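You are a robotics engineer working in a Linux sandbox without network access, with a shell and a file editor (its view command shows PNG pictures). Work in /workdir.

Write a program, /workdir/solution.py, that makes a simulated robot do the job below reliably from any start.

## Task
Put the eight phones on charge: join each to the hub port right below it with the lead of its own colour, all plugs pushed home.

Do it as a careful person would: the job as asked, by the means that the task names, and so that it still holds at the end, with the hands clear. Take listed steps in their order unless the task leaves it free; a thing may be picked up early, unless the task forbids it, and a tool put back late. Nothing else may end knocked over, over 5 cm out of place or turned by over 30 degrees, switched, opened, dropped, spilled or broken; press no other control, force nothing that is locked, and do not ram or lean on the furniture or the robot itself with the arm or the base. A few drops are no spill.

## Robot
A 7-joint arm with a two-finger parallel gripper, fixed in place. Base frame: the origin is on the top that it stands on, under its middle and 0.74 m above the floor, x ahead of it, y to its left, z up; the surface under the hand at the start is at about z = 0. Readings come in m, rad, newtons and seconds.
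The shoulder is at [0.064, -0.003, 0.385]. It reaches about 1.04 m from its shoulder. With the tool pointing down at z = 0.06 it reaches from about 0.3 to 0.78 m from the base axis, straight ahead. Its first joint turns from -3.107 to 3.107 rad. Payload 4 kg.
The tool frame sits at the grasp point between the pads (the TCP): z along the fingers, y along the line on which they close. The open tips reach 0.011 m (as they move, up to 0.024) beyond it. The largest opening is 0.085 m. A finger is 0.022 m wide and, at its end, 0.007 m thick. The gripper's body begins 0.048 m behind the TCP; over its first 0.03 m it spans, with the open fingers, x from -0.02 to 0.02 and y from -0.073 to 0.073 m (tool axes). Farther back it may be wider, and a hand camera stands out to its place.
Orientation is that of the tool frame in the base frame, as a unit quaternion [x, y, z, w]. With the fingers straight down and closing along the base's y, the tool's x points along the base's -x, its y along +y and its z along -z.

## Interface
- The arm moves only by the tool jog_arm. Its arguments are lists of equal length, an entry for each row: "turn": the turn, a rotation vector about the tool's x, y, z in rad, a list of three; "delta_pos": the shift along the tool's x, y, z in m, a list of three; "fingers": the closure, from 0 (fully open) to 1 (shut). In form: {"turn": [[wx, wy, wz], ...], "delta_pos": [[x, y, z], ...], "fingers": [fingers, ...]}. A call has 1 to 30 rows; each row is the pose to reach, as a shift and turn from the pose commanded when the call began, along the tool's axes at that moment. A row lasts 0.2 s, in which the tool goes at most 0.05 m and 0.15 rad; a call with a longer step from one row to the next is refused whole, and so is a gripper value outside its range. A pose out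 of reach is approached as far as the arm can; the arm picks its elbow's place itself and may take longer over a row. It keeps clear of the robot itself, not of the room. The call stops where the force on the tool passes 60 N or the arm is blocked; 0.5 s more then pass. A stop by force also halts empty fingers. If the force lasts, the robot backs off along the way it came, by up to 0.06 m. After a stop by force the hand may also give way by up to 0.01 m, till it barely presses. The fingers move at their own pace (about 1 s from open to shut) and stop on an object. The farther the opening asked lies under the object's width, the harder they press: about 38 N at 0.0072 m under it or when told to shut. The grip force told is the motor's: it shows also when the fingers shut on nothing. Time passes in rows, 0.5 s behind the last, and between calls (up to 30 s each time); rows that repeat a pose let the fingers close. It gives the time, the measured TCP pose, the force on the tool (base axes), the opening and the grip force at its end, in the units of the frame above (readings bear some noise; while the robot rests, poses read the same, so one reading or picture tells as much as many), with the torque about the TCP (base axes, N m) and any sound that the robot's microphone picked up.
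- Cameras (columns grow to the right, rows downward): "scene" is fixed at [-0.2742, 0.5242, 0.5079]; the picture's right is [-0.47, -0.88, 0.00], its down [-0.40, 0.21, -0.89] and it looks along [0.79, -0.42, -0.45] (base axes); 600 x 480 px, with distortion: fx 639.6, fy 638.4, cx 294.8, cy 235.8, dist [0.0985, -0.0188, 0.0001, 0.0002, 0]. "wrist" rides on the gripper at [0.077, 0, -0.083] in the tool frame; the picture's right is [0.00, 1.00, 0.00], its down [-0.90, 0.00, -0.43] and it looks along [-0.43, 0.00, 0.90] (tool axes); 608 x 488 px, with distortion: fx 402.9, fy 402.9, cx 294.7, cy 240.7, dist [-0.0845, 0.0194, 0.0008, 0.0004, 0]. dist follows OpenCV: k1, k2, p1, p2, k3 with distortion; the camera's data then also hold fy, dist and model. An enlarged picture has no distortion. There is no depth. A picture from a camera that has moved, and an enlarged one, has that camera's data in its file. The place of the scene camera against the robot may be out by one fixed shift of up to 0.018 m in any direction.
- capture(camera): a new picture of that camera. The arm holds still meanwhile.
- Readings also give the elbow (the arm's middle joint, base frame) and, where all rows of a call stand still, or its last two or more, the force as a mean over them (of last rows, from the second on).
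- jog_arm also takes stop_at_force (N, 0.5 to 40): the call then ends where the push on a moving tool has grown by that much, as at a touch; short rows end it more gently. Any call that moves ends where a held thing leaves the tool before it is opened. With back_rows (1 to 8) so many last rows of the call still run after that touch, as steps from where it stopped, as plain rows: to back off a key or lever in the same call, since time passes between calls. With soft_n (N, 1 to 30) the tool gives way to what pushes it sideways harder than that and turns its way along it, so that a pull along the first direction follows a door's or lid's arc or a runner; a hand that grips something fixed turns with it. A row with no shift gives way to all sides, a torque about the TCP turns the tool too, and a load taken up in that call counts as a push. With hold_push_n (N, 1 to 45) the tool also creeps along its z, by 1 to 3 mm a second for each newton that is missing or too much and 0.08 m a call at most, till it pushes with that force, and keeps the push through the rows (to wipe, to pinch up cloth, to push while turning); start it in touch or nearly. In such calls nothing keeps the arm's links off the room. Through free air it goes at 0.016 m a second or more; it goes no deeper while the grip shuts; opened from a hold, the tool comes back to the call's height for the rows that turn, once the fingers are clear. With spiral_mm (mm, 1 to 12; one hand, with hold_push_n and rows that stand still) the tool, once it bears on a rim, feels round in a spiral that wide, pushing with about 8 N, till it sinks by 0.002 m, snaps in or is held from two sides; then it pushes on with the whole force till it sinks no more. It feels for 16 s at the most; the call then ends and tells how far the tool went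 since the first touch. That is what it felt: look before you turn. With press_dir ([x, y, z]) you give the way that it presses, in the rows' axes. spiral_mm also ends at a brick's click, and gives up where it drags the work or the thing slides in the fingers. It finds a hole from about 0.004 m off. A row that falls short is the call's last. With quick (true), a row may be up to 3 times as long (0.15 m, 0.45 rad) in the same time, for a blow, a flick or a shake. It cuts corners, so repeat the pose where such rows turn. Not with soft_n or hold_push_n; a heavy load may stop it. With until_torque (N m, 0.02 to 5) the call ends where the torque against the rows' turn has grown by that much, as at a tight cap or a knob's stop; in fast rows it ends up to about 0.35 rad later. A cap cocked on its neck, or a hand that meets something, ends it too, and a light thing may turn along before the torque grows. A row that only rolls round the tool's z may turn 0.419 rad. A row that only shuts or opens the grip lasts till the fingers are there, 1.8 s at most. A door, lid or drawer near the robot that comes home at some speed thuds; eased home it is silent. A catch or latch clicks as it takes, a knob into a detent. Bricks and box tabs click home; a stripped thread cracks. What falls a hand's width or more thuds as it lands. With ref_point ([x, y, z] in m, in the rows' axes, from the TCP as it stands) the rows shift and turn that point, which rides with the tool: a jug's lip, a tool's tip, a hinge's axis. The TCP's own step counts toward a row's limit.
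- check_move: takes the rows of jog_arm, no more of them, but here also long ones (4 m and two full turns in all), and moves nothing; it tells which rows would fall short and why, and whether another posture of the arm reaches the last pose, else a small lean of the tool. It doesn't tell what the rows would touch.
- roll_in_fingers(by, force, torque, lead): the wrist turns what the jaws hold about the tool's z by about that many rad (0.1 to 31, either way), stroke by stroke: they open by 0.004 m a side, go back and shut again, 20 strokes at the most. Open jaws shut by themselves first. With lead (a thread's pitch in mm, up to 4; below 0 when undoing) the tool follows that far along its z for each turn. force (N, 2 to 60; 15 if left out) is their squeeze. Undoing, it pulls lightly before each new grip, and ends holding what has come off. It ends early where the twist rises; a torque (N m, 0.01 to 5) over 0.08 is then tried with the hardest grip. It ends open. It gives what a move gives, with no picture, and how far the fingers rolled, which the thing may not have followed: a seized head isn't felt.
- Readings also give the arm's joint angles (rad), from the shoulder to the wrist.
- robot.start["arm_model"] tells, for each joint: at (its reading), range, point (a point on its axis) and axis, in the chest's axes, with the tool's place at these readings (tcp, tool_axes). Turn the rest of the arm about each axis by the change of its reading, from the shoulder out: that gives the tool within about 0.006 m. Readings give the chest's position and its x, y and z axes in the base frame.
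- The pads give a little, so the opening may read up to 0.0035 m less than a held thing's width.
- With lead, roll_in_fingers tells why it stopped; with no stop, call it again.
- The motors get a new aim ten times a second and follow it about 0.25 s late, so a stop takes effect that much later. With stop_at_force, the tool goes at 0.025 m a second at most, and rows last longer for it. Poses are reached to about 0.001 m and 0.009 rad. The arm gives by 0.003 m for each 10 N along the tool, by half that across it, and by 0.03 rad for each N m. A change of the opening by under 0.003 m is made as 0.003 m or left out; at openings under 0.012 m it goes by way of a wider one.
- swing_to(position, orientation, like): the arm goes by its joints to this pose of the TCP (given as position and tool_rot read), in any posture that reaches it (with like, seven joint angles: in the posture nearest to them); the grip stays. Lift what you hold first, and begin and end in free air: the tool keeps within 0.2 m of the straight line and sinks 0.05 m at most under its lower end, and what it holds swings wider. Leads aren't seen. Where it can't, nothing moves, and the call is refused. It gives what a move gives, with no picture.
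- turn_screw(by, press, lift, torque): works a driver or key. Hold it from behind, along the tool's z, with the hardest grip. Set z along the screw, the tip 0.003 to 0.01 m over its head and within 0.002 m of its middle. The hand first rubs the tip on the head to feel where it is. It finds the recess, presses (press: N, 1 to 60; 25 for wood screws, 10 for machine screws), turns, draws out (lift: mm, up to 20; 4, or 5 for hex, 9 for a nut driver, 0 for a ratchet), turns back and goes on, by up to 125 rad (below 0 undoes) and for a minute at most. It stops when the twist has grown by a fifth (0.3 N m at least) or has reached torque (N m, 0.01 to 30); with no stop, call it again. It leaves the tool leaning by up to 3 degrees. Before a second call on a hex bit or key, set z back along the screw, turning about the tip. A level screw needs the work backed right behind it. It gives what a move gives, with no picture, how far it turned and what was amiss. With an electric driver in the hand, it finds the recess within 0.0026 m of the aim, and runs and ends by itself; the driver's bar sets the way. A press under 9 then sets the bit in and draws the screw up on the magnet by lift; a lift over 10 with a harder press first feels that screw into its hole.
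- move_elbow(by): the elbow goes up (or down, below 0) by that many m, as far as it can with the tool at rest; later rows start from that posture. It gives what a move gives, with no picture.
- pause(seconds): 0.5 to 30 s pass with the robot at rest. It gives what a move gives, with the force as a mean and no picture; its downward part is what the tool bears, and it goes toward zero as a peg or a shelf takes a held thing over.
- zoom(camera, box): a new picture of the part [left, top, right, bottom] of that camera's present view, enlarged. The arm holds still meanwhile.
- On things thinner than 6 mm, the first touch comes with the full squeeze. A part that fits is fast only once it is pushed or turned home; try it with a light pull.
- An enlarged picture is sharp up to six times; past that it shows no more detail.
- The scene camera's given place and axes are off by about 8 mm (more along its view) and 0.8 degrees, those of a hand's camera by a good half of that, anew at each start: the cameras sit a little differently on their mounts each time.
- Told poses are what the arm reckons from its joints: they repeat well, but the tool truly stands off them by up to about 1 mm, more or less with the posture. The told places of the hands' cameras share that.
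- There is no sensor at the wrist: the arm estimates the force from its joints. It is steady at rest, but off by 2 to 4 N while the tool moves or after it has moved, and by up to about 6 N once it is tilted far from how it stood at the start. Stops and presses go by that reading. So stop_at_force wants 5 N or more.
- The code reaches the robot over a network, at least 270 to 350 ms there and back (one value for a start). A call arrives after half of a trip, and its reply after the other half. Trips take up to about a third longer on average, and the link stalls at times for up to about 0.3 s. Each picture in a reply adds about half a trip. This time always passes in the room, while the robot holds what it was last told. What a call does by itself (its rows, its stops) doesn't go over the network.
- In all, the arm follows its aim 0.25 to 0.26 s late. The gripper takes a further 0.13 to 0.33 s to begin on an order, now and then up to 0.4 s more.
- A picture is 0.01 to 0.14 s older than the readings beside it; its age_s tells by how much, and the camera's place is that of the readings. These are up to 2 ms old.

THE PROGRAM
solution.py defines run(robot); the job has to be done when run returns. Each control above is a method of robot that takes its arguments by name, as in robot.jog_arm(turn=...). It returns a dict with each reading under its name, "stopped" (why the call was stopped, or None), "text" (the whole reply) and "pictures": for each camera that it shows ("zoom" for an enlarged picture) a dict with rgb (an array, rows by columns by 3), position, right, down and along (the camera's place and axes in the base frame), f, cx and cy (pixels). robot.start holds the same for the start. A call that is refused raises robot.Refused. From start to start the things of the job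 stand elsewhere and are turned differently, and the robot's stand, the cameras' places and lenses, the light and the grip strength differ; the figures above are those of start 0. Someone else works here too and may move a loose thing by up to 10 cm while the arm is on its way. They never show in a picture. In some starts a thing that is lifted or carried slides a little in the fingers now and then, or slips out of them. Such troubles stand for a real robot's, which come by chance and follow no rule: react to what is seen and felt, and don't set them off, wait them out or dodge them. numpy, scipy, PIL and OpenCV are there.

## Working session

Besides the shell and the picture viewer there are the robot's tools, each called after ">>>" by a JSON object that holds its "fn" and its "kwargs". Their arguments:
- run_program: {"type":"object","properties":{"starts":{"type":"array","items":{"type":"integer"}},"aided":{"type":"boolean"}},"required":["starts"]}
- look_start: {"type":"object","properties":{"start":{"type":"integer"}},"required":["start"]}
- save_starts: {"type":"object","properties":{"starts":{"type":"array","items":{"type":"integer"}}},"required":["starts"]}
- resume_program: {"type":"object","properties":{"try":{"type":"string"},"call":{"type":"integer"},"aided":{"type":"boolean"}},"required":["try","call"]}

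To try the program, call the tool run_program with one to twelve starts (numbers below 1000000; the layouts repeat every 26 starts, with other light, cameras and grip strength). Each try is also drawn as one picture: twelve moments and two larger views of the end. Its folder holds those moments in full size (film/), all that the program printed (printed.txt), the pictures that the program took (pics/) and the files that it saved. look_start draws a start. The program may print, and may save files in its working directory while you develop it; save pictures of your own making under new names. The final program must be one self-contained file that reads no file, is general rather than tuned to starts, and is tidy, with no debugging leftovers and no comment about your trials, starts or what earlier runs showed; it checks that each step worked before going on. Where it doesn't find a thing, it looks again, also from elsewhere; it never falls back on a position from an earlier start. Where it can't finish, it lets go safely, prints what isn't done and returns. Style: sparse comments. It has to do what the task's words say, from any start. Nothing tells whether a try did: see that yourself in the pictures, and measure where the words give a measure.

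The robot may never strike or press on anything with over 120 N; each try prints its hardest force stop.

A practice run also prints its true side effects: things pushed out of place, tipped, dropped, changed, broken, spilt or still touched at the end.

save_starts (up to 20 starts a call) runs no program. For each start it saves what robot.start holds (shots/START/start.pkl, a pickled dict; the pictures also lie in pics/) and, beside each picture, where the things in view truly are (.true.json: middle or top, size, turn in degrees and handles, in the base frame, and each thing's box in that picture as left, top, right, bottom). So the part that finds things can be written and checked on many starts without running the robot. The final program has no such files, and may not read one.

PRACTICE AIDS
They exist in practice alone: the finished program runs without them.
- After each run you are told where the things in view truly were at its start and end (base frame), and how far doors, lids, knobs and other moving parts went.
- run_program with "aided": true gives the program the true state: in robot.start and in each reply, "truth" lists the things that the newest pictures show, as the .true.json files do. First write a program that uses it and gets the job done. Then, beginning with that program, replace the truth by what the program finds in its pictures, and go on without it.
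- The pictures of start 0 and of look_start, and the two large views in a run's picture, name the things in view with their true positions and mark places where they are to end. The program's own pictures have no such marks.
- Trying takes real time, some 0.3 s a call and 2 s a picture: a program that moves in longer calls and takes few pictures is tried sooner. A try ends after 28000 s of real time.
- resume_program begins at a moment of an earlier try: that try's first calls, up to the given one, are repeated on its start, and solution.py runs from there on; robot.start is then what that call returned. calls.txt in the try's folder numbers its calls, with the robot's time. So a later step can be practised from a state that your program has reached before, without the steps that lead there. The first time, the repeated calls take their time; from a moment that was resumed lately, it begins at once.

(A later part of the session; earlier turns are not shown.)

```bash
cd /workdir && cat src/e_job.py
```

```text
# The job

PATIENCE = 7200.0
MOST_OVERLAP = 0.016
MIDDLE = round(CABLE / CABLE_STEP / 2)
CLEARING = Frame([0.046, -0.092, 0.0], -0.55)
SCANS = (
    [(x, y, 0.25) for x, y in ((0.12, -0.37), (0.06, -0.22), (0.24, -0.22), (0.42, -0.22), (0.37, -0.37))],
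    [(x, y, 0.19) for y, way in ((-0.4, -1), (-0.27, 1), (-0.14, -1))
     for x in (0.02, 0.17, 0.32, 0.47)[::way]],
)


def in_zone(points, k):
    """Which points lie where the k-th lead is laid while it is plugged in."""
    return (np.abs(points[..., 0] - k * PITCH - 0.04) < 0.07) & (points[..., 1] > -0.185)


def touching(one, other):
    gaps = np.linalg.norm(one.points[:, None] - other.points, axis=2) - one.radii[:, None] - other.radii
    return np.nonzero(gaps < -0.001)


def covers(one, other):
    mine, theirs = touching(one, other)
    return len(mine) > 0 and one.shown[mine].min() > other.shown[theirs].min()


def finger_room(plug, leads):
    """The room left between the opened fingers and whatever lies beside the plug or cable."""
    points = np.vstack([lead.points for lead in leads.values()])
    radii = np.concatenate([lead.radii for lead in leads.values()])
    across, along = np.abs((points - plug.centre[:2]) @ turn_z(plug.yaw)[:2, :2] + [0, 0.006]).T
    beside = across > 0.004
    outer = max(plug.kind.width + SLACK, 0.013) / 2 + FINGER_THICK
    gaps = np.hypot(np.maximum(across - outer, 0), np.maximum(along - FINGER_HALF, 0)) - radii
    return gaps[beside].min(initial=1.0)


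def turned_over(lead):
    return curl(lead.cable) < -0.5


def side_by_side(lead):
    """Whether both plugs show, uncrossed, with the small one to the right of the wide one."""
    wide, small = lead.plugs.get(WIDE), lead.plugs.get(SMALL)
    return (wide and small and not turned_over(lead)
            and (small.centre - wide.centre) @ leftward(wide.yaw) < -0.008)


def cord_at(cable, index):
    way = cable[index - 2] - cable[index + 2]
    return Plug(CORD, np.append(cable[index, :2], 0.002), np.arctan2(-way[0], way[1]))


class Job:
    def __init__(self, arm):
        self.arm = arm
        phone_ports, colours = survey(arm)
        self.seats = {(k, kind): seat(kind, ports[k]) for k in range(PORTS)
                      for kind, ports in ((WIDE, port_places(0)), (SMALL, phone_ports))}
        self.palette = Palette(colours)
        self.hand = Hand(arm, self.palette)
        self.table, self.standoffs = None, {}
        self.presses, self.unplugs, self.lifts, self.spreads, self.draws = (Counter() for _ in range(5))

    def pending(self, k):
        """The plugs not yet home; the margin is wider after a second push, and under a closed loop."""
        def margin(kind):
            return NEARLY_FLUSH if self.presses[k, kind] or self.looped(k, kind) else FLUSH

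        return [kind for kind in (WIDE, SMALL) if self.standoffs.get((k, kind), np.inf) > margin(kind)]

    def looped(self, k, kind):
        return kind is WIDE and SMALL in self.plugged(k)

    def plugged(self, k):
        return [kind for kind in (WIDE, SMALL) if (k, kind) in self.standoffs]

    def avoid_all_but(self, k):
        """Keep the hand clear of the seated plugs, except for those of the k-th lead."""
        self.hand.obstacles = obstacles([self.seats[key] for key in self.standoffs if key[0] != k])

    def inspect(self, k):
        """See whether the plugs put into the k-th pair of ports are there, and how far they stand out."""
        arm = self.arm
        for kind in self.plugged(k):
            goal, spot = self.seats[k, kind], np.array([k * PITCH - 0.04, 0.03, 0.16])
            arm.set_opening(OPENING)
            if np.linalg.norm(arm.aim - spot) > 0.005:
                self.hand.go(spot, 0.0, 0.15)
            self.standoffs[k, kind] = standoff(Closeup(arm.zoom(goal.centre), self.palette, k), goal)
            if self.standoffs[k, kind] is None:
                del self.standoffs[k, kind]
        note('inspect', k, [round(float(self.standoffs.get((k, kind), -1)) * 1000, 1) for kind in (WIDE, SMALL)])

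    def scan(self):
        """Map the table, from more places if a loose lead does not show whole."""
        arm = self.arm
        doubtful = [k for k in range(PORTS) if not self.plugged(k)]
        self.hand.rise(0.22)
        arm.set_opening(OPENING)
        views, leads = [], {}
        for places in SCANS:
            for place in np.array(places):
                if not views:
                    arm.swing(place, 0.0, 0.15)
                arm.travel((place, 0.0, 0.15))
                views.append(arm.look())
            self.table = TableMap(views, self.palette)
            for k, lead in self.table.leads(doubtful).items():
                leads[k] = max(leads.get(k, lead), lead, key=lambda one: len(one.plugs) + one.support)
            note('scan', ' '.join('%d:%d/%.1f' % (k, len(lead.plugs), lead.support) for k, lead in leads.items()), picture(self.table, leads))
            doubtful = [k for k in doubtful
                        if k not in leads or len(leads[k].plugs) < 2 or leads[k].support < 0.15]
            if not doubtful:
                break
        return leads

    def free_spot(self, k, now, leads, holds):
        """Where the k-th lead can wait for its turn, as a frame at its bend, and whether to drag it there."""
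        table, lead = self.table, leads[k]
        taken = (~table.wood).astype(np.uint8)
        for j in set(leads) - {k}:
            for pixel, radius in zip(table.pixels(leads[j].points), leads[j].radii):
                cv2.circle(taken, pixel.astype(int), int(radius / table.RES) + 2, 1, -1)
        room = cv2.distanceTransform(1 - taken, cv2.DIST_L2, 3) * table.RES
        narrow = grid([-0.033, 0, 0], 0.011 * X, 0.014 * Y, 7, 11).reshape(-1, 3)
        splayed = narrow * [1.7, 1, 1] + 0.02 * X
        start = lead.cable[MIDDLE] * [1, 1, 0]
        yaws = [plug.yaw for plug in lead.plugs.values()]
        trails = (side_by_side(lead) and not self.unplugs[k]
                  and abs(np.mean(yaws)) < 0.8 and np.abs(yaws).max() < 1.3)

        def cost(points):
            crowding = np.mean(np.maximum(1 - read(room, table.pixels(points)) / 0.025, 0) ** 2)
            return 2 * crowding + sum(in_zone(points, j).any() for j in range(now, k + 1))

        options = []
        for yaw in (0.0, np.pi / 2):
            for bend in grid([0.06, -0.43, 0], 0.02 * X, 0.02 * Y, 23, 11).reshape(-1, 3):
                spot, shift = Frame(bend, yaw), bend - start
                effort = 0.3 + 0.01 * yaw + 0.02 * abs(bend[0] - 0.25)
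                options.append((cost(spot.out(splayed)) + effort, spot, False))
                if trails and not yaw and abs(shift[0]) < -0.7 * shift[1] - 0.03:
                    way = read(room, table.pixels(np.linspace(start, bend, 30)))
                    effort = 2 * np.mean(way < 0.012) + 0.5 * abs(shift[0]) - 0.1 * shift[1]
                    options.append((cost(spot.out(narrow)) + effort, spot, True))
        for _, spot, dragged in sorted(options, key=lambda option: option[0]):
            bend = Plug(CORD, spot.origin + 0.002 * Z, spot.yaw + np.pi / 2)
            wide = Plug(WIDE, spot.out([-0.02 if dragged else 0.03, 0.12, 0.004]), spot.yaw)
            if (self.hand.can_hold(bend, self.hand.tilt_for(holds[dragged]))
                    and self.hand.best_tilt(wide, self.seats[k, WIDE]) is not None):
                return spot, dragged
        raise Setback('there is no room to put a lead aside')

    def best_cord(self, cable, indices, leads):
        """The first of these places on a cable that has room for the fingers, or nearly so."""
        def cost(rank):
            cord = cords[rank]
            return rank + 8000 * max(0.003 - finger_room(cord, leads), 0) + 4000 * self.table.overlap(cord)

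        cords = [cord_at(cable, index) for index in indices]
        ranked = [cords[rank] for rank in sorted(range(len(cords)), key=cost)]
        return next((cord for cord in ranked if self.hand.best_tilt(cord) is not None), ranked[0])

    def park(self, k, now, leads):
        """Put a lead aside: dragged by its middle, or lifted off centre so that its plugs land apart."""
        hand, lead = self.hand, leads[k]
        holds = [self.best_cord(lead.cable, sorted(range(7, 48), key=lambda index: abs(index - aim)), leads)
                 for aim in (MIDDLE + 8, MIDDLE)]
        spot, dragged = self.free_spot(k, now, leads, holds)
        cord, self.unplugs[k], self.spreads[k] = holds[dragged], 0, 0
        note('park', k, 'drag' if dragged else 'lift', cord.centre, spot.origin, spot.yaw)
        hand.take_cord(k, cord, lead)
        if dragged:
            hand.drag(cord, (spot.origin - lead.cable[MIDDLE]) * [1, 1, 0])
        else:
            self.lifts[k] += 1
            hand.move_by_bend(spot)

    def spread(self, k, leads):
        """Draw the small plug away from the wide one by its cable, to make room for a finger."""
        hand = self.hand
        self.spreads[k] += 1
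        cord = self.best_cord(leads[k].cable[::-1], range(5, 20), leads)
        note('park', k, 'spread', cord.centre, cord.yaw)
        hand.take_cord(k, cord, leads[k])
        hand.drag(cord, -0.015 * (1 + self.spreads[k]) * leftward(cord.yaw))

    def under_loop(self, k, plug):
        """Whether a plug or cable lies where a finger would catch in the loop of the lead before."""
        x, y, _ = plug.centre
        return SMALL in self.plugged(k - 1) and x < k * PITCH and -0.125 < y < 0

    def can_take(self, k, plug):
        """Whether a plug can be taken and brought to its port past the lead's other, seated plug."""
        hand, others = self.hand, self.hand.obstacles
        mate = self.seats[k, WIDE if plug.kind is SMALL else SMALL]
        hand.obstacles = np.vstack([others, obstacles([mate])])
        target = hand.within_grasp(plug, self.seats[k, plug.kind])
        hand.obstacles = others
        return target is not None and self.table.overlap(plug) < MOST_OVERLAP and not self.under_loop(k, plug)

    def first_plug(self, k, misses):
        """Clear the way for the k-th lead, or else plug it into the hub."""
        hand, goal = self.hand, self.seats[k, WIDE]
        leads = self.scan()
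        if k not in leads:
            raise Setback('its lead is not to be seen')
        first = next((j for j in leads if j != k and in_zone(leads[j].points, k).any()), k)
        for _ in leads:
            first = next((j for j in leads if j != first and covers(leads[j], leads[first])), first)
        wide, small = leads[k].plugs.get(WIDE), leads[k].plugs.get(SMALL)
        if (first != k or wide is None or misses % 3 == 2 or self.unplugs[k] > 1
                or (turned_over(leads[k]) and self.lifts[k] < 2)
                or self.table.overlap(wide) > MOST_OVERLAP or hand.best_tilt(wide, goal) is None):
            return self.park(first, k, leads)
        if (finger_room(wide, {k: leads[k]}) < 0.001 and self.spreads[k] < 3 and side_by_side(leads[k])
                and small.centre[1] > -0.36):
            return self.spread(k, leads)
        if finger_room(wide, leads) < 0.001:
            return self.park(k, k, leads)
        wide = hand.take(k, wide, goal)
        if (small and np.linalg.norm((wide.centre - goal.centre)[:2]) < 0.06 and abs(wide.yaw) < 0.5
                and self.can_take(k, small)):
            hand.lift_to_port(wide, goal)
        else:
            hand.lay_at_hub(goal)
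        self.plug_in(k)

    def second_plug(self, k, kind):
        """Plug in the free end of a lead; if that cannot be got at, pull the other end out again."""
        arm, hand, goal = self.arm, self.hand, self.seats[k, kind]
        near, on_hub = np.array([[0.05, -0.075, 0.0], [0.01, 0.025, HUB_TOP]]) + k * PITCH * X
        arm.set_opening(OPENING)
        for offset, yaw in (([-0.02, -0.04, 0.16], 0.0), ([0.02, -0.12, 0.17], 0.2),
                            ([-0.06, -0.02, 0.15], -0.3), ([0.06, -0.02, 0.15], 0.0)):
            hand.go(near + offset, yaw, 0.1)
            view = arm.look()
            plug = (find_plug(view, self.palette, k, kind, near, 0.12)
                    or find_plug(view, self.palette, k, kind, on_hub, 0.04))
            if plug:
                break
        takeable = plug and self.can_take(k, plug)
        self.avoid_all_but(None)
        if takeable:
            hand.lift_to_port(hand.take(k, plug, goal), goal)
            return self.plug_in(k)
        note('EV cannot', plug and (plug.centre - k * PITCH * X, round(plug.yaw, 2)))
        if not (plug and kind is SMALL and self.draws[k] < 2 and self.draw_out(k, plug, view)):
            self.unplug(k, self.plugged(k)[0])

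    def draw_out(self, k, plug, view):
        """Drag the small plug into the open by its cable; False if that cannot be got at either."""
        hand, table = self.hand, TableMap([view], self.palette)
        lead = table.trace(table.likeness(k), [plug])
        on_table = np.linalg.norm(lead.points - plug.centre[:2], axis=1) < 0.08
        lead = lead._replace(shown=lead.shown * on_table)
        for index in range(2, 12):
            cord = cord_at(lead.cable[::-1], index)
            place = CLEARING.out([0, -0.017 - index * CABLE_STEP, 0.002]) + k * PITCH * X
            goal = Plug(CORD, place, CLEARING.yaw)
            hold = hand.within_grasp(cord, goal)
            if (hold and hold.centre[1] < 0 and not self.under_loop(k, cord)
                    and finger_room(cord, {k: lead}) > 0.003):
                note('EV draw', index, hold.centre - k * PITCH * X, hold.yaw, hold.yaw - cord.yaw)
                self.draws[k] += 1
                hand.take_cord(k, hold, lead, goal, wider=0.003 + 0.02 * abs(hold.yaw - cord.yaw))
                hand.drag(hold, goal.centre - hold.centre, wrap(goal.yaw - hold.yaw))
                self.inspect(k)
                return True
        return False

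    def take_plugged(self, k, kind, from_side=False):
        """Grip a plug that is in its port; coming from the side brushes the neighbour's loop off it."""
        goal = self.seats[k, kind]
        approach = INSIDE_LOOP if self.looped(k, kind) else SIDEWAYS if from_side else DOWNWARD
        self.avoid_all_but(k)
        self.hand.take_from_port(goal._replace(centre=goal.centre - self.standoffs[k, kind] * Y), approach)

    def let_go(self, k):
        """Put a held plug down where it lies flat and is easy to take again."""
        if not set(self.plugged(k)) - {self.hand.held}:
            place, yaw = [0.01, -0.075, 0.0], 0.0
        elif self.hand.held is SMALL and self.arm.aim[2] > HUB_TOP:
            place, yaw = [0.01, 0.015, HUB_TOP], 0.15
        else:
            place, yaw = CLEARING.origin, CLEARING.yaw
        self.hand.let_go(Frame(place + k * PITCH * X, yaw))

    def unplug(self, k, kind):
        """Pull a plug out again, after those of the next lead; the first time, lay the lead anew at once."""
        note('EV unplug', len(self.plugged(k + 1)))
        in_the_way = self.plugged(k + 1)
        if in_the_way:
            k, kind = k + 1, in_the_way[-1]
        self.unplugs[k], self.draws[k] = self.unplugs[k] + 1, 0
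        self.take_plugged(k, kind, from_side=k > 0 and self.plugged(k) == [WIDE])
        self.hand.pull_out()
        if self.plugged(k) == [WIDE] and self.unplugs[k] == 1 and not in_the_way:
            self.hand.lay_at_hub(self.seats[k, WIDE])
            self.plug_in(k)
        else:
            self.let_go(k)
            self.inspect(k)
        self.inspect(k - 1)

    def plug_in(self, k):
        hand, kind = self.hand, self.hand.held
        self.standoffs[k, kind], self.presses[k, kind] = kind.nose, 0
        if not hand.insert(self.seats[k, kind]):
            raise Setback('the plug did not go in')
        hand.release()
        self.inspect(k)

    def press_home(self, k, kind):
        note('EV press')
        self.presses[k, kind] += 1
        self.take_plugged(k, kind)
        self.hand.push(self.hand.pose(self.seats[k, kind].centre)[0], regrip=False)
        self.hand.release()
        self.inspect(k)

    def step(self, k, misses):
        """Do the next thing that the k-th lead needs, after so many setbacks in a row."""
        kind, plugged = self.pending(k)[0], self.plugged(k)
        self.avoid_all_but(k)
        if not plugged:
            self.first_plug(k, misses)
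        elif kind in plugged and self.presses[k, kind] < 3:
            self.press_home(k, kind)
        elif kind in plugged:
            self.unplug(k, kind)
        elif misses % 3 == 2:
            self.unplug(k, plugged[0])
        else:
            self.second_plug(k, kind)

    def connect(self, k):
        """Work on the k-th lead until its plugs are seen to be home, or the last lead's are no longer."""
        misses, before = 0, self.plugged(k - 1)
        for turn in range(24):
            if self.arm.reading['clock'] > PATIENCE:
                raise Trouble('the job is taking far too long')
            try:
                if misses or not turn:
                    self.inspect(k + 1)
                    self.inspect(k)
                if not self.pending(k) or misses > 5 or self.plugged(k - 1) != before:
                    return
                self.step(k, misses)
                misses = 0
            except (Setback, ValueError, self.arm.robot.Refused) as setback:
                note('SETBACK', k, setback, traceback.format_exc() if isinstance(setback, ValueError) else '')
                print(f'Setback at port {k + 1}: {setback}')
                misses += 1
                self.let_go(k)

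    def work(self):
        """Take the phones in their order, going back to any whose plugs have come loose since."""
        tries = Counter()
        while True:
            todo = [k for k in range(PORTS) if self.pending(k) and tries[k] < 4]
            if todo:
                tries[todo[0]] += 1
                note('=== port', todo[0], self.arm.reading['clock'])
                self.connect(todo[0])
                self.inspect(todo[0] - 1)
                continue
            for k in reversed(range(PORTS)):
                self.inspect(k)
            if not any(self.pending(k) and tries[k] < 4 for k in range(PORTS)):
                return


def run(robot):
    arm, job = Arm(robot), None
    try:
        job = Job(arm)
        job.work()
    except (Trouble, Setback, ValueError, robot.Refused) as trouble:
        print('Stopped:', trouble)
        if job:
            job.hand.let_go()
    arm.move(np.append(arm.aim[:2], max(arm.aim[2], 0.25)))
    undone = [k + 1 for k in range(PORTS) if not job or job.pending(k)]
    print(f'Not on charge: the phones at ports {undone}.' if undone else 'All phones are on charge.')
```

```bash
cd /workdir && cat src/c_leads.py
```

```text
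# Finding plugs and cables

Kind = namedtuple('Kind', 'name width height nose nose_width nose_height opening')
WIDE = Kind('wide', 0.016, 0.008, 0.0085, 0.012, 0.0045, HUB_OPENING)
SMALL = Kind('small', 0.012, 0.007, 0.006, 0.0082, 0.003, PHONE_OPENING)
CORD = Kind('cable', 0.004, 0.004, 0.0, 0.0, 0.0, None)
Plug = namedtuple('Plug', 'kind centre yaw pitch colour score', defaults=(0.0, 0.0, None, 0.0))
Lead = namedtuple('Lead', 'plugs cable points radii shown support')
BODY = 0.0215
CABLE = 0.216
CABLE_STEP = 0.004
FLUSH, NEARLY_FLUSH = 0.0006, 0.0011


def on_edge(kind):
    return kind._replace(width=kind.height, height=kind.width,
                         nose_width=kind.nose_height, nose_height=kind.nose_width)


def heading(yaw):
    return np.stack([-np.sin(yaw), np.cos(yaw), np.zeros_like(yaw)], -1)


def leftward(yaw):
    return heading(yaw + np.pi / 2)


def tail(plug):
    return plug.centre - (BODY / 2 + 0.006) * heading(plug.yaw)


def mouth(plug):
    return plug.centre + BODY / 2 * heading(plug.yaw)


def floor_at(point):
    return HUB_TOP if point[1] > 0 else 0.0


def curl(cable):
    """How far a cable turns to the left along its length."""
    steps = np.diff(cable, axis=0)
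    return wrap(np.diff(np.arctan2(steps[:, 1], steps[:, 0]))).sum()


def untwisted(cable):
    """Either way round a closed loop fits the picture: take the way that leads curl."""
    gaps = np.linalg.norm(cable[:, None] - cable, axis=2) + np.tri(len(cable), k=10)
    start, end = np.unravel_index(gaps.argmin(), gaps.shape)
    loop = cable[start:end + 1]
    if gaps.min() < 0.01 and curl(loop) < 0:
        return np.vstack([cable[:start], loop[::-1], cable[end + 1:]])
    return cable


def best_of(plugs):
    return max(plugs.values(), key=lambda plug: plug.score)


def shade_distance(image, colour, darkest, lightest):
    """Distance of each pixel from the colour, seen in any light between two factors."""
    factor = np.clip((image * colour).sum(-1) / ((colour * colour).sum(-1) + 1), darkest, lightest)
    return np.linalg.norm(image - factor[..., None] * colour, axis=-1)


class Palette:
    """The phones' colours, each in every strength of light and sheen."""

    def __init__(self, colours):
        colours = self.colours = np.array(colours) * [0.96, 1.0, 1.08]
        light = colours[colours.min(1).argmax()]
        self.table = np.zeros((PORTS, 64, 64, 64), np.float32)
        gain, sheen = np.mgrid[0.8:3.0:150j, 0:1:40j].reshape(2, -1, 1)
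        for k, colour in enumerate(colours):
            shades = np.minimum(gain * colour + sheen * np.minimum(0.3 * gain, 0.6) * light, 255)
            shades = shades[shades.min(1) < 256 * (colour.min() / light.min()) ** 0.25]
            elsewhere = np.ones((64, 64, 64), bool)
            elsewhere[tuple((shades // 4).astype(int).T)] = False
            self.table[k] = 4 * ndimage.distance_transform_edt(elsewhere)

    def gap(self, image, k=slice(None)):
        red, green, blue = np.moveaxis(np.asarray(image).astype(int) // 4, -1, 0)
        return self.table[k, red, green, blue]

    def top_gaps(self, colour):
        """The gaps for a plug's top, which gets more light than the phones' sides."""
        too_dark = 1.2 * np.linalg.norm(self.colours, axis=1) - np.linalg.norm(colour)
        return self.gap(colour) + 0.5 * np.maximum(too_dark, 0)

    def likeness(self, image, k, ground):
        """Near 1 where a pixel has the k-th colour rather than that of the ground."""
        unmixed = np.clip(image + 0.3 * (image - ground), 0, 255)
        gap = np.minimum(self.gap(image, k), self.gap(unmixed, k) + 2) + 4
        contrast = shade_distance(image, ground, 0.55, 1.1)
        return contrast ** 3 / (contrast ** 3 + (1.5 * gap) ** 3 + 20 ** 3) / (1 + (gap / 30) ** 4)


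def plug_templates(kind, yaws, lean, offsets):
    """Weights for the top's own colour and for that colour in shade, at each yaw.

    The offsets lie in the plane of the plug's top; lean is how far its foot appears shifted.
    """
    cos, sin = np.cos(yaws, dtype=np.float32)[:, None], np.sin(yaws, dtype=np.float32)[:, None]
    u, v = (cos * offsets[0] + sin * offsets[1]), (cos * offsets[1] - sin * offsets[0])
    lean = lean.astype(np.float32) / 2
    du, dv = (cos * lean[0] + sin * lean[1]), (cos * lean[1] - sin * lean[0])
    half, end = kind.width / 2, BODY / 2
    off_top = np.maximum(np.abs(u) - half, np.abs(v) - end)
    across, along = np.abs(u - du), v - dv
    off_body = np.maximum(across - half - np.abs(du), np.abs(along) - end - np.abs(dv))
    off_nose = np.maximum(across - kind.nose_width / 2, np.abs(along - end - kind.nose / 2) - kind.nose / 2)
    off_tail = np.maximum(across - 0.002, np.abs(along + end + 0.007) - 0.007)

    def within(distance):
        return np.clip(0.5 - distance / 0.001, 0, 1)

    def share(weight):
        return weight / (weight.sum(1, keepdims=True) + 1e-6)

    nose = within(off_nose + 0.0005) * within(0.0005 - off_top)
    boot = within(off_tail + 0.0005) * within(-off_body)
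    around = (within(np.minimum(off_body - 0.003, off_tail - 0.005)) * within(-off_body)
              * within(0.001 - off_nose) * within(0.0015 - off_tail))
    beyond = within(np.maximum(across - 0.003, np.abs(along - end - kind.nose - 0.003) - 0.002))
    return (0.45 * share(within(off_top)) - 0.2 * share(nose),
            0.35 * share(within(off_body)) + 0.2 * share(boot) - 0.8 * share(around) - 0.1 * share(beyond))


def fit_plugs(view, palette, seed, floor):
    """The best fit of each kind of plug to the patch of even colour at the seed."""
    res, half, reach = 0.001, 28, 7
    yaws = np.arange(-np.pi, np.pi, np.pi / 24)
    size, top = 2 * (half + reach) + 1, np.array([seed[0], seed[1], floor + 0.0075])
    patch = view.sample(grid(top - (half + reach) * res * (X + Y), res * X, res * Y, size, size))
    core = slice(half + reach - 2, half + reach + 3)
    colour = np.median(patch[core, core], (0, 1))
    ground = np.median(patch[::2, ::2], (0, 1))
    gaps = palette.top_gaps(colour)
    if gaps.min() > 25:
        return {}
    shaded = palette.likeness(patch, gaps.argmin(), ground)
    own = shaded / (1 + (shade_distance(patch, colour, 0.88, 1.12) / (12 + 0.06 * colour.max())) ** 4)
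    if shaded[core, core].mean() < 0.35:
        return {}
    windows = [np.lib.stride_tricks.sliding_window_view(layer, (2 * half + 1,) * 2)
               .reshape((2 * reach + 1) ** 2, -1).astype(np.float32) for layer in (own, shaded)]
    offsets = (np.indices((2 * half + 1,) * 2).reshape(2, -1)[::-1] - half).astype(np.float32) * res
    sight = top - view.origin
    fits = {}
    for kind in (WIDE, SMALL):
        weights = plug_templates(kind, yaws, sight * kind.height / sight[2], offsets)
        score = (windows[0] @ weights[0].T + windows[1] @ weights[1].T) / shaded[core, core].mean()
        place, turn = np.unravel_index(score.argmax(), score.shape)
        shift = (np.array(divmod(place, 2 * reach + 1)) - reach)[::-1] * res
        centre = np.append(top[:2] + shift, floor + kind.height / 2)
        plug = fit_outline(view, Plug(kind, centre, float(yaws[turn]), colour=colour))
        fits[kind] = plug._replace(score=(plug.score + float(score.max())) / 2)
    return fits


def plug_edges(kind, eye):
    """Points on a plug's outline as seen from the eye, and their outward directions; plug axes."""
    half, end, top = kind.width / 2 - 0.0003, BODY / 2, kind.height / 2
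    nose, tip, thin = kind.nose_width / 2, end + kind.nose, kind.height / 4
    rear = top if eye[1] > -end else -top
    edges = [([0.0015 - half, end, top if eye[1] < end else thin], X, kind.width - 0.003, Y, 6),
             ([0.0015 - nose, tip, thin if eye[1] < tip else -thin], X, kind.nose_width - 0.003, Y, 4)]
    for side in (-1, 1):
        level = 1 if side * eye[0] < half else -1
        edges += [([side * half, 0.002 - end, level * top], Y, BODY - 0.004, side * X, 8),
                  ([side * nose, end + 0.003, level * thin], Y, kind.nose - 0.0045, side * X, 3),
                  ([side * 0.0038, 0.0008 - end, rear], side * X, half - 0.005, -Y, 2),
                  ([side * 0.002, -end - 0.009, 0], Y, 0.004, side * X, 2)]
    return np.array([[start + t * along, outward] for start, along, length, outward, count in edges
                     for t in np.linspace(0, length, count)]).transpose(1, 0, 2)


def edge_profiles(view, points, outward, steps):
    """How sharply the colour changes along each outward line, against the sharpest change nearby."""
    lines = view.sample(points[:, None] + steps[:, None] * outward[:, None])
    slope = np.linalg.norm(ndimage.gaussian_filter1d(lines, 2, axis=1, order=1, mode='nearest'), axis=2)
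    return slope / (ndimage.maximum_filter1d(slope, 17, axis=1) + 1.5)


def fit_outline(view, plug):
    """Move a plug in its own plane until its outline lies on the picture's edges."""
    steps = np.linspace(-0.006, 0.006, 49)
    for reach, swing in ((0.003, 0.15), (0.001, 0.04)):
        axes = turn_z(plug.yaw)
        points, outward = plug_edges(plug.kind, (view.origin - plug.centre) @ axes)
        profiles = edge_profiles(view, plug.centre + points @ axes.T, outward @ axes.T, steps)
        moves = np.mgrid[-1:1:13j, -1:1:13j, -1:1:11j].reshape(3, -1).T * [reach, reach, swing]
        shifts = moves @ [outward[:, 0], outward[:, 1], np.cross(points, outward)[:, 2]]
        where = np.stack(np.broadcast_arrays((shifts - steps[0]) / 0.00025, np.arange(len(points))), -1)
        score = read(profiles, where).mean(1)
        move = moves[score.argmax()]
        plug = plug._replace(centre=plug.centre + axes[:, :2] @ move[:2], yaw=float(wrap(plug.yaw + move[2])))
    return plug._replace(score=float(score.max()))


class TableMap:
    """The table or the hub from above, pieced together from the views with least glare and slant."""

    RES = 0.001

    def __init__(self, views, palette, low=(-0.16, -0.5), high=(0.64, 0.0)):
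        self.views, self.palette, self.low = views, palette, np.array(low)
        self.floor = floor_at(self.low + high)
        columns, rows = np.round((np.array(high) - low) / self.RES).astype(int)
        coarse = grid([*(self.low + 1.5 * self.RES), self.floor + 0.003], 4 * self.RES * X, 4 * self.RES * Y,
                      columns // 4, rows // 4)
        size = (4 * (columns // 4), 4 * (rows // 4))
        self.rgb = np.zeros((size[1], size[0], 3), np.float32)
        self.ground = self.rgb.copy()
        self.source = np.full(size[::-1], -1)
        least = np.full(size[::-1], 50.0)
        for i, view in enumerate(views):
            rgb = read(view.rgb, cv2.resize(view.project(coarse), size))
            small = cv2.resize(rgb, coarse.shape[1::-1], interpolation=cv2.INTER_AREA)
            ground = cv2.medianBlur(small.astype(np.uint8), 15).astype(np.float32)
            clear = view.clear(coarse).astype(np.uint8)
            sight = coarse - view.origin
            slant = np.linalg.norm(sight, axis=-1) ** 2 / view.origin[2]
            glare = np.log(cv2.GaussianBlur(small.min(2), (0, 0), 4, sigmaY=2.5) + 20)
            border = np.maximum(1 - cv2.distanceTransform(clear, cv2.DIST_L2, 3) / 7, 0)
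            cost = cv2.resize(np.log(slant) + 3 * glare + 2 * border + 100 * (1.0 - clear), size)
            better = cost < least
            least[better], self.source[better] = cost[better], i
            self.rgb[better], self.ground[better] = rgb[better], cv2.resize(ground, size)[better]
        self.seen = self.source >= 0
        red = self.ground[..., 0]
        self.wood = (red > self.ground.max(2) - 3) & (red > 0.45 * np.median(red[self.seen]))
        self.off_wood = ndimage.distance_transform_edt(~self.wood).astype(np.float32) * self.RES
        self.bare = np.float32(self.off_wood < 0.015)

    def pixels(self, points):
        return (np.asarray(points)[..., :2] - self.low) / self.RES

    def likeness(self, k):
        likeness = self.palette.likeness(self.rgb, k, self.ground)
        return cv2.GaussianBlur(likeness, (0, 0), 1.0) * (0.25 + 0.75 * self.bare)

    def candidates(self):
        mean = cv2.blur(self.rgb, (8, 8))
        spread = np.sqrt(np.maximum(cv2.blur(self.rgb ** 2, (8, 8)) - mean ** 2, 0).sum(2))
        contrast = shade_distance(mean, self.ground, 0.7, 1.15)
        strength = cv2.GaussianBlur(contrast / (spread + 6), (0, 0), 1.5) * self.seen
        seeds = np.argwhere((strength == cv2.dilate(strength, np.ones((11, 11)))) & (strength > 0.9)
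                            & (contrast > 15))
        fits = [fit_plugs(self.views[self.source[row, column]], self.palette,
                          self.low + self.RES * np.array([column, row]), self.floor)
                for row, column in sorted(seeds, key=lambda seed: -strength[tuple(seed)])[:120]]
        found = []
        for fit in sorted(filter(None, fits), key=lambda fit: -best_of(fit).score):
            if all(np.linalg.norm(best_of(fit).centre - best_of(other).centre) > 0.011 for other in found):
                found.append(fit)
        return found

    def leads(self, colours):
        """The plugs and the cable of each of these colours, as far as they show."""
        fits = self.candidates()
        slots = [(k, kind) for k in range(PORTS) for kind in (WIDE, SMALL)]
        merit = np.zeros((len(slots), len(fits) + len(slots)))
        for j, fit in enumerate(fits):
            gaps = self.palette.top_gaps(fit[WIDE].colour)
            least = 0.72 - 0.2 * read(self.bare, self.pixels([fit[WIDE].centre]))[0]
            merit[:, j] = [fit[kind].score - least - 0.005 * gaps[k] - 0.015 * (gaps[k] - gaps.min())
                           for k, kind in slots]
        chosen = {slots[i]: fits[j][slots[i][1]]
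                  for i, j in zip(*linear_sum_assignment(merit, maximize=True)) if merit[i, j] > 0}
        leads = {}
        for k in colours:
            likeness = self.likeness(k)
            plugs = [plug for (j, _), plug in chosen.items() if j == k]
            traces = [self.trace(likeness, plugs)] if plugs else []
            if not traces or len(traces[0].plugs) < 2:
                merits = merit[2 * k:2 * k + 2, :len(fits)].max(0)
                ends = [best_of(fits[j]) for j in np.argsort(-merits)[:4] if merits[j] > -0.3]
                traces += [self.trace(likeness, [end._replace(yaw=wrap(end.yaw + turn))])
                           for end in ends for turn in (0, np.pi)]
            lead = max(traces, key=lambda trace: trace.support, default=None)
            if lead and (len(lead.plugs) == 2 or lead.support > 0.2):
                leads[k] = lead
        return leads

    def overlap(self, plug):
        """How far a finger beside the plug would come down among the other things on the table."""
        fingers = plug.centre + np.outer([-1, 1], (plug.kind.width / 2 + 0.011) * leftward(plug.yaw))
        return read(self.off_wood, self.pixels(np.minimum(fingers, [np.inf, -0.04, 0]))).max()

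    def trace(self, likeness, plugs):
        """Follow the cable from the better plug; a doubtful plug that it does not reach is dropped."""
        ridges = cv2.morphologyEx(likeness, cv2.MORPH_TOPHAT, np.ones((9, 9)))
        ridges[[0, -1]] = ridges[:, [0, -1]] = 0
        first, *others = sorted(plugs, key=lambda plug: -plug.score)
        turns = np.linspace(-0.42, 0.42, 13)
        paths = (tail(first) + np.outer(np.linspace(-0.002, 0.002, 5), leftward(first.yaw)))[:, None]
        yaw, gain = np.full(5, first.yaw + np.pi), np.zeros(5)

        def overshoot(points, left):
            return sum(np.clip(np.linalg.norm(points - tail(other), axis=-1) - left, 0, 0.03)
                       for other in others)

        for left in np.arange(CABLE - CABLE_STEP, -1e-6, -CABLE_STEP):
            yaws = yaw[:, None] + turns
            ahead = paths[:, -1:] + CABLE_STEP * heading(yaws)
            gains = (gain[:, None] + read(ridges, self.pixels(ahead)) - 2.5 * turns ** 2).ravel()
            ahead = ahead.reshape(-1, 3)
            order = np.argsort(120 * overshoot(ahead, left) - gains)[:2500]
            cells = np.round(ahead[order] / 0.002) @ [1e6, 1e3, 0] + np.round(yaws.ravel()[order] / 0.2)
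            keep = order[np.sort(np.unique(cells, return_index=True)[1])[:500]]
            paths = np.concatenate([paths[keep // len(turns)], ahead[keep, None]], 1)
            yaw, gain = yaws.ravel()[keep], gains[keep]
        cable = paths[np.argmax(gain - 400 * overshoot(paths[:, -1], 0))]
        plugs = [first] + [plug for plug in others if plug.score > 0.66 or overshoot(cable[-1], 0) < 0.02]
        cable = untwisted(cable if first.kind is WIDE else cable[::-1])
        bodies = [plug.centre + np.outer(np.arange(-3, 5) * 0.004, heading(plug.yaw)) for plug in plugs]
        points = np.vstack([cable] + bodies)
        radii = np.repeat([0.002] + [plug.kind.width / 2 for plug in plugs], [len(cable)] + [8] * len(plugs))
        shown = read(likeness, self.pixels(points))
        shown /= np.median(shown[:len(cable)]) + 0.05
        shown[len(cable):].reshape(-1, 8)[:, -2:] = 1
        support = np.sqrt(read(ridges, self.pixels(cable))).mean() ** 2
        plugs = {plug.kind: plug for plug in plugs}
        return Lead(plugs, cable, points[:, :2], radii, np.minimum(shown, 1), support)


def find_plug(view, palette, k, kind, near, radius):
    """The plug of the k-th colour and of that kind that lies near a place, or None."""
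    found = []
    for fit in TableMap([view], palette, near[:2] - radius - 0.04, near[:2] + radius + 0.04).candidates():
        plug, gaps = fit[kind], palette.top_gaps(fit[kind].colour)
        distance = np.linalg.norm((plug.centre - near)[:2])
        on_floor = plug.centre[1] > 0 if floor_at(near) else plug.centre[1] < -0.012
        if distance < radius and on_floor and gaps[k] < gaps.min() + 6 and plug.score > 0.56:
            found.append(plug._replace(score=2 * plug.score - best_of(fit).score - distance / 2))
    return max(found, key=lambda plug: plug.score, default=None)


def find_shift(view, palette, k, lead):
    """How far a cable now lies from its trace, or None if it is no longer about there."""
    points = lead.cable[view.clear(lead.cable) & (lead.shown[:len(lead.cable)] > 0.4)] * [1, 1, 0] + 0.002 * Z
    if len(points) < 10:
        return None
    shifts = grid([-0.006, -0.006, 0], 0.001 * X, 0.001 * Y, 13, 13).reshape(-1, 3)
    colours = view.sample(points + shifts[:, None])
    score = palette.likeness(colours, k, np.median(colours, (0, 1))).mean(1)
    note('shift', score.max(), np.median(score))
    return shifts[score.argmax()] if score.max() > np.median(score) + 0.15 else None


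# Measuring a plug in enlarged pictures

def plug_axes(plug):
    return Rotation.from_euler('ZX', [plug.yaw, -plug.pitch]).as_matrix()


def silhouette(kind, eye):
    """Points on a plug's silhouette, their outward directions, and which are not on the metal nose."""
    edges = [([0, -BODY / 2 - back, 0], Y, side * X, 0.0024, True)
             for side in (-1, 1) for back in (0.004, 0.0055, 0.007)]
    for middle, size, radius, painted in (
            (np.zeros(3), [kind.width, BODY, kind.height], 0.0012, True),
            ((BODY + kind.nose) / 2 * Y, [kind.nose_width, kind.nose, kind.nose_height], 0.0, False)):
        half = np.array(size) / 2
        for signs in np.array(list(np.ndindex(3, 3, 3))) - 1:
            if np.abs(signs).sum() == 2 and (signs * (eye - middle) > half).sum() == 1:
                along = 1.0 - np.abs(signs)
                reach = half @ along - 0.001
                edges += [(middle + signs * (half - radius) + t * along, along, signs, radius, painted)
                          for t in np.linspace(-reach, reach, int(reach / 0.0009) + 1)]
    points, along, side, radius, painted = map(np.array, zip(*edges))
    outward = np.cross(along, eye - points)
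    outward *= np.sign((outward * side).sum(1))[:, None] / np.linalg.norm(outward, axis=1)[:, None]
    behind_boot = (np.abs(points[:, 1] + BODY / 2) < 0.002) & (np.abs(points[:, 0]) < 0.004)
    behind_body = np.abs(points[:, 1] - BODY / 2 - 0.0012) < 0.0015
    shown = ~(behind_boot | behind_body)
    return (points + radius[:, None] * outward)[shown], outward[shown], painted[shown]


class Closeup:
    """An enlarged view, for matching the silhouette of a plug of the k-th colour."""

    def __init__(self, view, palette, k):
        rgb = cv2.GaussianBlur(view.rgb.astype(np.float32), (0, 0), 1.2)
        likeness = palette.likeness(rgb, k, np.median(rgb[::8, ::8], (0, 1)))
        self.view, self.layers = view, np.dstack([np.sqrt(rgb), likeness]).astype(np.float32)

    def match(self, kind, centres, axes, blur, with_nose=True):
        """A score for each of many poses that lie close together."""
        view = self.view
        points, outward, painted = silhouette(kind, (view.origin - centres[0]) @ axes[0])
        at = view.project(centres[:, None] + points @ axes.transpose(0, 2, 1))
        step = view.project(centres[0] + (points + blur * outward) @ axes[0].T) - at[0]
        change = read(self.layers, at - step) - read(self.layers, at + step)
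        edge = np.linalg.norm(change[..., :3], axis=2)
        return (edge / (edge + 0.8) + 0.5 * painted * change[..., 3])[:, painted | with_nose].mean(1)


def fit_pose(closeups, plug):
    """Fit the place and attitude of a plug that lies loose, by ever narrower sampling."""
    random, kind, floor = np.random.default_rng(0), plug.kind, floor_at(plug.centre)
    feet = np.array([[0, -BODY / 2, -kind.height / 2], [0, BODY / 2, -kind.height / 2],
                     [0, BODY / 2 + kind.nose, -kind.nose_height / 2]])
    centre, attitude = plug.centre + 0.0005 * Z, plug_axes(plug._replace(pitch=0.08))
    spread = np.diag([0.0015, 0.003, 0.0012, 0.13, 0.06, 0.08])
    for blur in (0.0015, 0.0012, 0.001, 0.0007, 0.0005, 0.0004, 0.0003, 0.0003):
        moves = np.vstack([np.zeros(6), random.standard_normal((round(blur * 1.5e6), 6)) @ spread])
        centres = centre + moves[:, :3] @ attitude.T
        axes = attitude @ Rotation.from_rotvec(moves[:, 3:]).as_matrix()
        score = np.mean([closeup.match(kind, centres, axes, blur) for closeup in closeups], 0)
        lowest = centres[:, 2] + (axes[:, 2] @ feet.T).min(1) - floor
        best = moves[np.argsort(score - 40 * np.minimum(np.abs(lowest), 0.002))[-len(moves) // 16:]]
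        move, spread = best.mean(0), 1.15 * np.linalg.cholesky(np.cov(best.T)).T
        centre, attitude = centre + attitude @ move[:3], attitude @ Rotation.from_rotvec(move[3:]).as_matrix()
    yaw, lift, _ = Rotation.from_matrix(attitude).as_euler('ZXY')
    centre[2] = max(centre[2] - 0.001, floor - (feet @ attitude[2]).min())
    return plug._replace(centre=centre, yaw=float(yaw), pitch=-float(lift), score=float(score.max()))


def drift(view, seated):
    """How far along y a picture of a port is off, by the hub's top edge or the lip under the phones."""
    y, z, sign = (0.001, HUB_TOP, -1) if seated.kind is WIDE else (0.0505, 0.0735, 1)
    strip = view.sample(grid([seated.centre[0] - 0.022, y - 0.0025, z], 0.00025 * Y, 0.002 * X, 21, 23))
    slope = sign * np.median(ndimage.gaussian_filter1d(strip.mean(2), 1, order=1, mode='nearest'), 0)
    return 0.00025 * peak(slope, 1 + slope[1:-1].argmax()) - 0.0025


def standoff(closeup, seated):
    """How far a plug stands out from its seat in a port, or None if the port is empty."""
    shifts = np.mgrid[-0.002:0.002:17j, 0.002:-0.009:45j, 0:0:1j].reshape(3, -1).T
    score = closeup.match(seated.kind, seated.centre + shifts, np.eye(3)[None], 0.0004, with_nose=False)
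    gaping = find_port(closeup.view, mouth(seated), seated.kind.opening, 0.003) is not None
    note('standoff', seated.kind.name, round(float(score.max()), 2), round(float(np.median(score)), 2), shifts[score.argmax()] * 1000, gaping)
    if score.max() < (0.9 if gaping else 0.62 if seated.kind is WIDE else 0.48):
        return None
    distance = drift(closeup.view, seated) - shifts[score.argmax(), 1]
    return distance if score.max() > 0.57 else max(distance, NEARLY_FLUSH)
```

```bash
cd /workdir && cat x18.py; echo ------; cat x20.py; echo -----; cat xres.py; echo ----; cat fin.py; echo ---; cat build.py; cat src/dev.py; python3 fin.py 055 0 6
```

```text
exec(open('/workdir/xres.py').read())
def run(robot):
    globals()['PATIENCE'] = 3200
    job = resumed(robot, 376); hand, arm = job.hand, job.arm
    job.standoffs = {key: 0.0 for key in job.standoffs if key[0] < 3 or key in KEYS}
    job.table = type('T', (), {'overlap': lambda s, p: 0.0})()
    job.work()
    print([k for k in range(8) if job.pending(k)])
------
exec(open('/workdir/xres.py').read())
def run(robot):
    job = resumed(robot, 376); hand, arm = job.hand, job.arm
    job.standoffs = {key: 0.0 for key in job.standoffs if key[0] < 3 or key == (3, WIDE)}
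    job.table = type('T', (), {'overlap': lambda s, p: 0.0})()
    for i in range(2):
        try:
            job.step(3, 0); break
        except Setback as e:
            note('SETBACK', e); job.let_go(3)
    arm.look()
-----
def resumed(robot, s):
    d = pickle.load(open('/workdir/res047.pkl', 'rb'))[s]
    if 'arm_model' not in robot.start:
        robot.start['arm_model'] = pickle.load(open('/workdir/shots/%d/start.pkl' % s, 'rb'))['arm_model']
    arm = Arm(robot)
    arm.use_frame(Frame(*d['frame'])); arm.mount_error = d['mount']; arm.calibrated = True; arm.yaw = 0.0
    globals()['survey'] = lambda arm: (d['ports'], d['colours'])
    job = Job(arm); arm.look()
    job.standoffs = {(k, kind): 0.0 for k in range(PORTS) for kind in (WIDE, SMALL)}
    return job
def snap(arm, tag):
    for cam in ('wrist', 'scene'):
        cv2.imwrite('%s_%s.jpg' % (cam, tag), arm.robot.capture(camera=cam)['pictures'][cam]['rgb'][:, :, ::-1])
----
import sys,glob,cv2,numpy as np,os
# fin.py NNN first count : final close-ups of ports 8,7,6
runs=sorted(glob.glob('runs/%s_start*'%sys.argv[1]))[int(sys.argv[2]):][:int(sys.argv[3])]
rows=[]
for r in runs:
    fs=sorted(glob.glob(r+'/pics/*_zoom.png'),key=lambda f:int(os.path.basename(f).split('_')[0]))[-16:][:6]
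    ims=[]
    for f in fs:
        im=cv2.imread(f); h,w=im.shape[:2]
        im=im[int(h*.12):int(h*.88),int(w*.12):int(w*.88)]
        im=(255*(im/255.)**0.7).astype(np.uint8)
        ims.append(cv2.resize(im,(266,214),interpolation=cv2.INTER_AREA))
    cv2.putText(ims[0],r.split('start')[1],(5,22),0,.7,(255,0,255),2)
    rows.append(np.hstack(ims))
cv2.imwrite('v/m.jpg',np.vstack(rows),[1,90])
---
import sys,glob,re,ast
# usage: build.py dev [mainfile] | final
parts=sorted(glob.glob('src/[a-z]_*.py'))
if sys.argv[1]=='dev':
    s=''.join(open(f).read() for f in parts)+open('src/dev.py').read()
    if len(sys.argv)>2: s+='\n\n'+open(sys.argv[2]).read()
    s+='''

_run = run
def run(robot):
    try: _run(Spy(robot))
    except BaseException as e:
        note(traceback.format_exc()); print('CRASH', repr(e)[:200])
'''
else:
    s=''.join(open(f).read() for f in parts)
    lines=s.split('\n'); drop=set()
    for n in ast.walk(ast.parse(s)):
        if isinstance(n,ast.Expr) and isinstance(n.value,ast.Call) and getattr(n.value.func,'id','')=='note':
            drop|=set(range(n.lineno-1,n.end_lineno))
    s='\n'.join(l for i,l in enumerate(lines) if i not in drop)
    assert 'note(' not in s
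compile(s,'solution.py','exec')
open('solution.py','w').write(s); print(len(s.split('\n')),'lines')


import pickle, time, traceback
np.set_printoptions(precision=4, suppress=True, linewidth=200)
_LOG = []
def note(*a):
    if not _LOG: _LOG.append(open('log.txt', 'w'))
    print('[%d|%d]' % (Spy.calls, Spy.pics), *[('%.4f' % x if isinstance(x, (float, np.floating)) else x) for x in a], file=_LOG[0], flush=True)
class Spy:
    calls = 0; pics = 0; truth = None
    def __init__(s, robot): s._r = robot; s.start = robot.start; s.Refused = robot.Refused
    def __getattr__(s, name):
        def call(**kw):
            o = getattr(s._r, name)(**kw); Spy.calls += 1
            if o.get('truth'): Spy.truth = o['truth']
            if o.get('stopped') or 'heard' in o['text']: note('  !', name, o.get('stopped'), [l for l in o['text'].split('\n') if 'heard' in l])
            return o
        return call
def keep(arm, view, tag=''):
    Spy.pics += 1
    p = dict(view.picture); p['png'] = cv2.imencode('.jpg', p.pop('rgb')[:, :, ::-1], [cv2.IMWRITE_JPEG_QUALITY, 97, cv2.IMWRITE_JPEG_SAMPLING_FACTOR, cv2.IMWRITE_JPEG_SAMPLING_FACTOR_444])[1]
    p.update(frame=(arm.frame.origin, arm.frame.yaw), mount=arm.mount_error, truth=Spy.truth, width=arm.width)
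    pickle.dump(p, open('p%03d.pkl' % Spy.pics, 'wb')); return view
_look = Arm.look
Arm.look = lambda s, *a, **k: keep(s, _look(s, *a, **k))
_zoom = Arm.zoom
Arm.zoom = lambda s, *a, **k: keep(s, _zoom(s, *a, **k))
NAMES = 'red yellow blue white green purple orange black'.split()
def check(arm, k, plug, look=False):
    """error of a plug estimate against the truth, plug axes, mm"""
    if look and Spy.truth: arm.look()
    if plug is None or not Spy.truth or plug.kind is CORD: return ''
    ts = [t for t in Spy.truth if t['name'].startswith(plug.kind.name) and (k is None or NAMES[k] in t['name'])]
    if not ts: return 'no truth'
    t = min(ts, key=lambda t: np.linalg.norm(arm.frame.into(t['centre']) - plug.centre))
    yaw = wrap(np.radians(t['yaw']) - arm.frame.yaw)
    if np.linalg.norm(arm.frame.into(t['centre']) - plug.centre) > 0.04: return 'no truth'
    e = (arm.frame.into(t['centre']) - plug.centre) @ turn_z(plug.yaw) - (0.00025 * Y if plug.kind is WIDE else -0.001 * Y)
    return 'TRUE%s dyaw %.0f tilt %s' % (np.round(e * 1000, 1), np.degrees(wrap(yaw - plug.yaw)), t['tilt'])
def picture(tm, leads, k=1.0):
    im = np.clip(tm.rgb, 0, 255).astype(np.uint8)[:, :, ::-1].copy()
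    px = lambda p: np.round((tm.pixels(p) + .5) * k).astype(np.int32)
    for l in leads.values():
        for q, v in zip(px(l.cable), l.shown): cv2.circle(im, tuple(q), 1, (255, 255, 0) if v > .4 else (255, 0, 255), -1)
        for p in l.plugs.values():
            R = turn_z(p.yaw); w = p.kind.width / 2
            cv2.polylines(im, [px(p.centre + np.array([[-w, -.011, 0], [w, -.011, 0], [w, .011, 0], [0, .02, 0], [-w, .011, 0]]) @ R.T)], True, (255, 0, 255) if p.kind is WIDE else (255, 255, 0), 1)
    im = im[::-1].copy()
    for j, l in leads.items():
        for p in l.plugs.values():
            q = px(p.centre); cv2.putText(im, '%s%.0f' % ('RYBWGPOK'[j], p.score * 100), (q[0] - 14, im.shape[0] - q[1] - int(22 * k)), 0, .4, (0, 0, 0), 1)
    cv2.imwrite('map%03d.jpg' % Spy.pics, im); return 'map%03d' % Spy.pics
```

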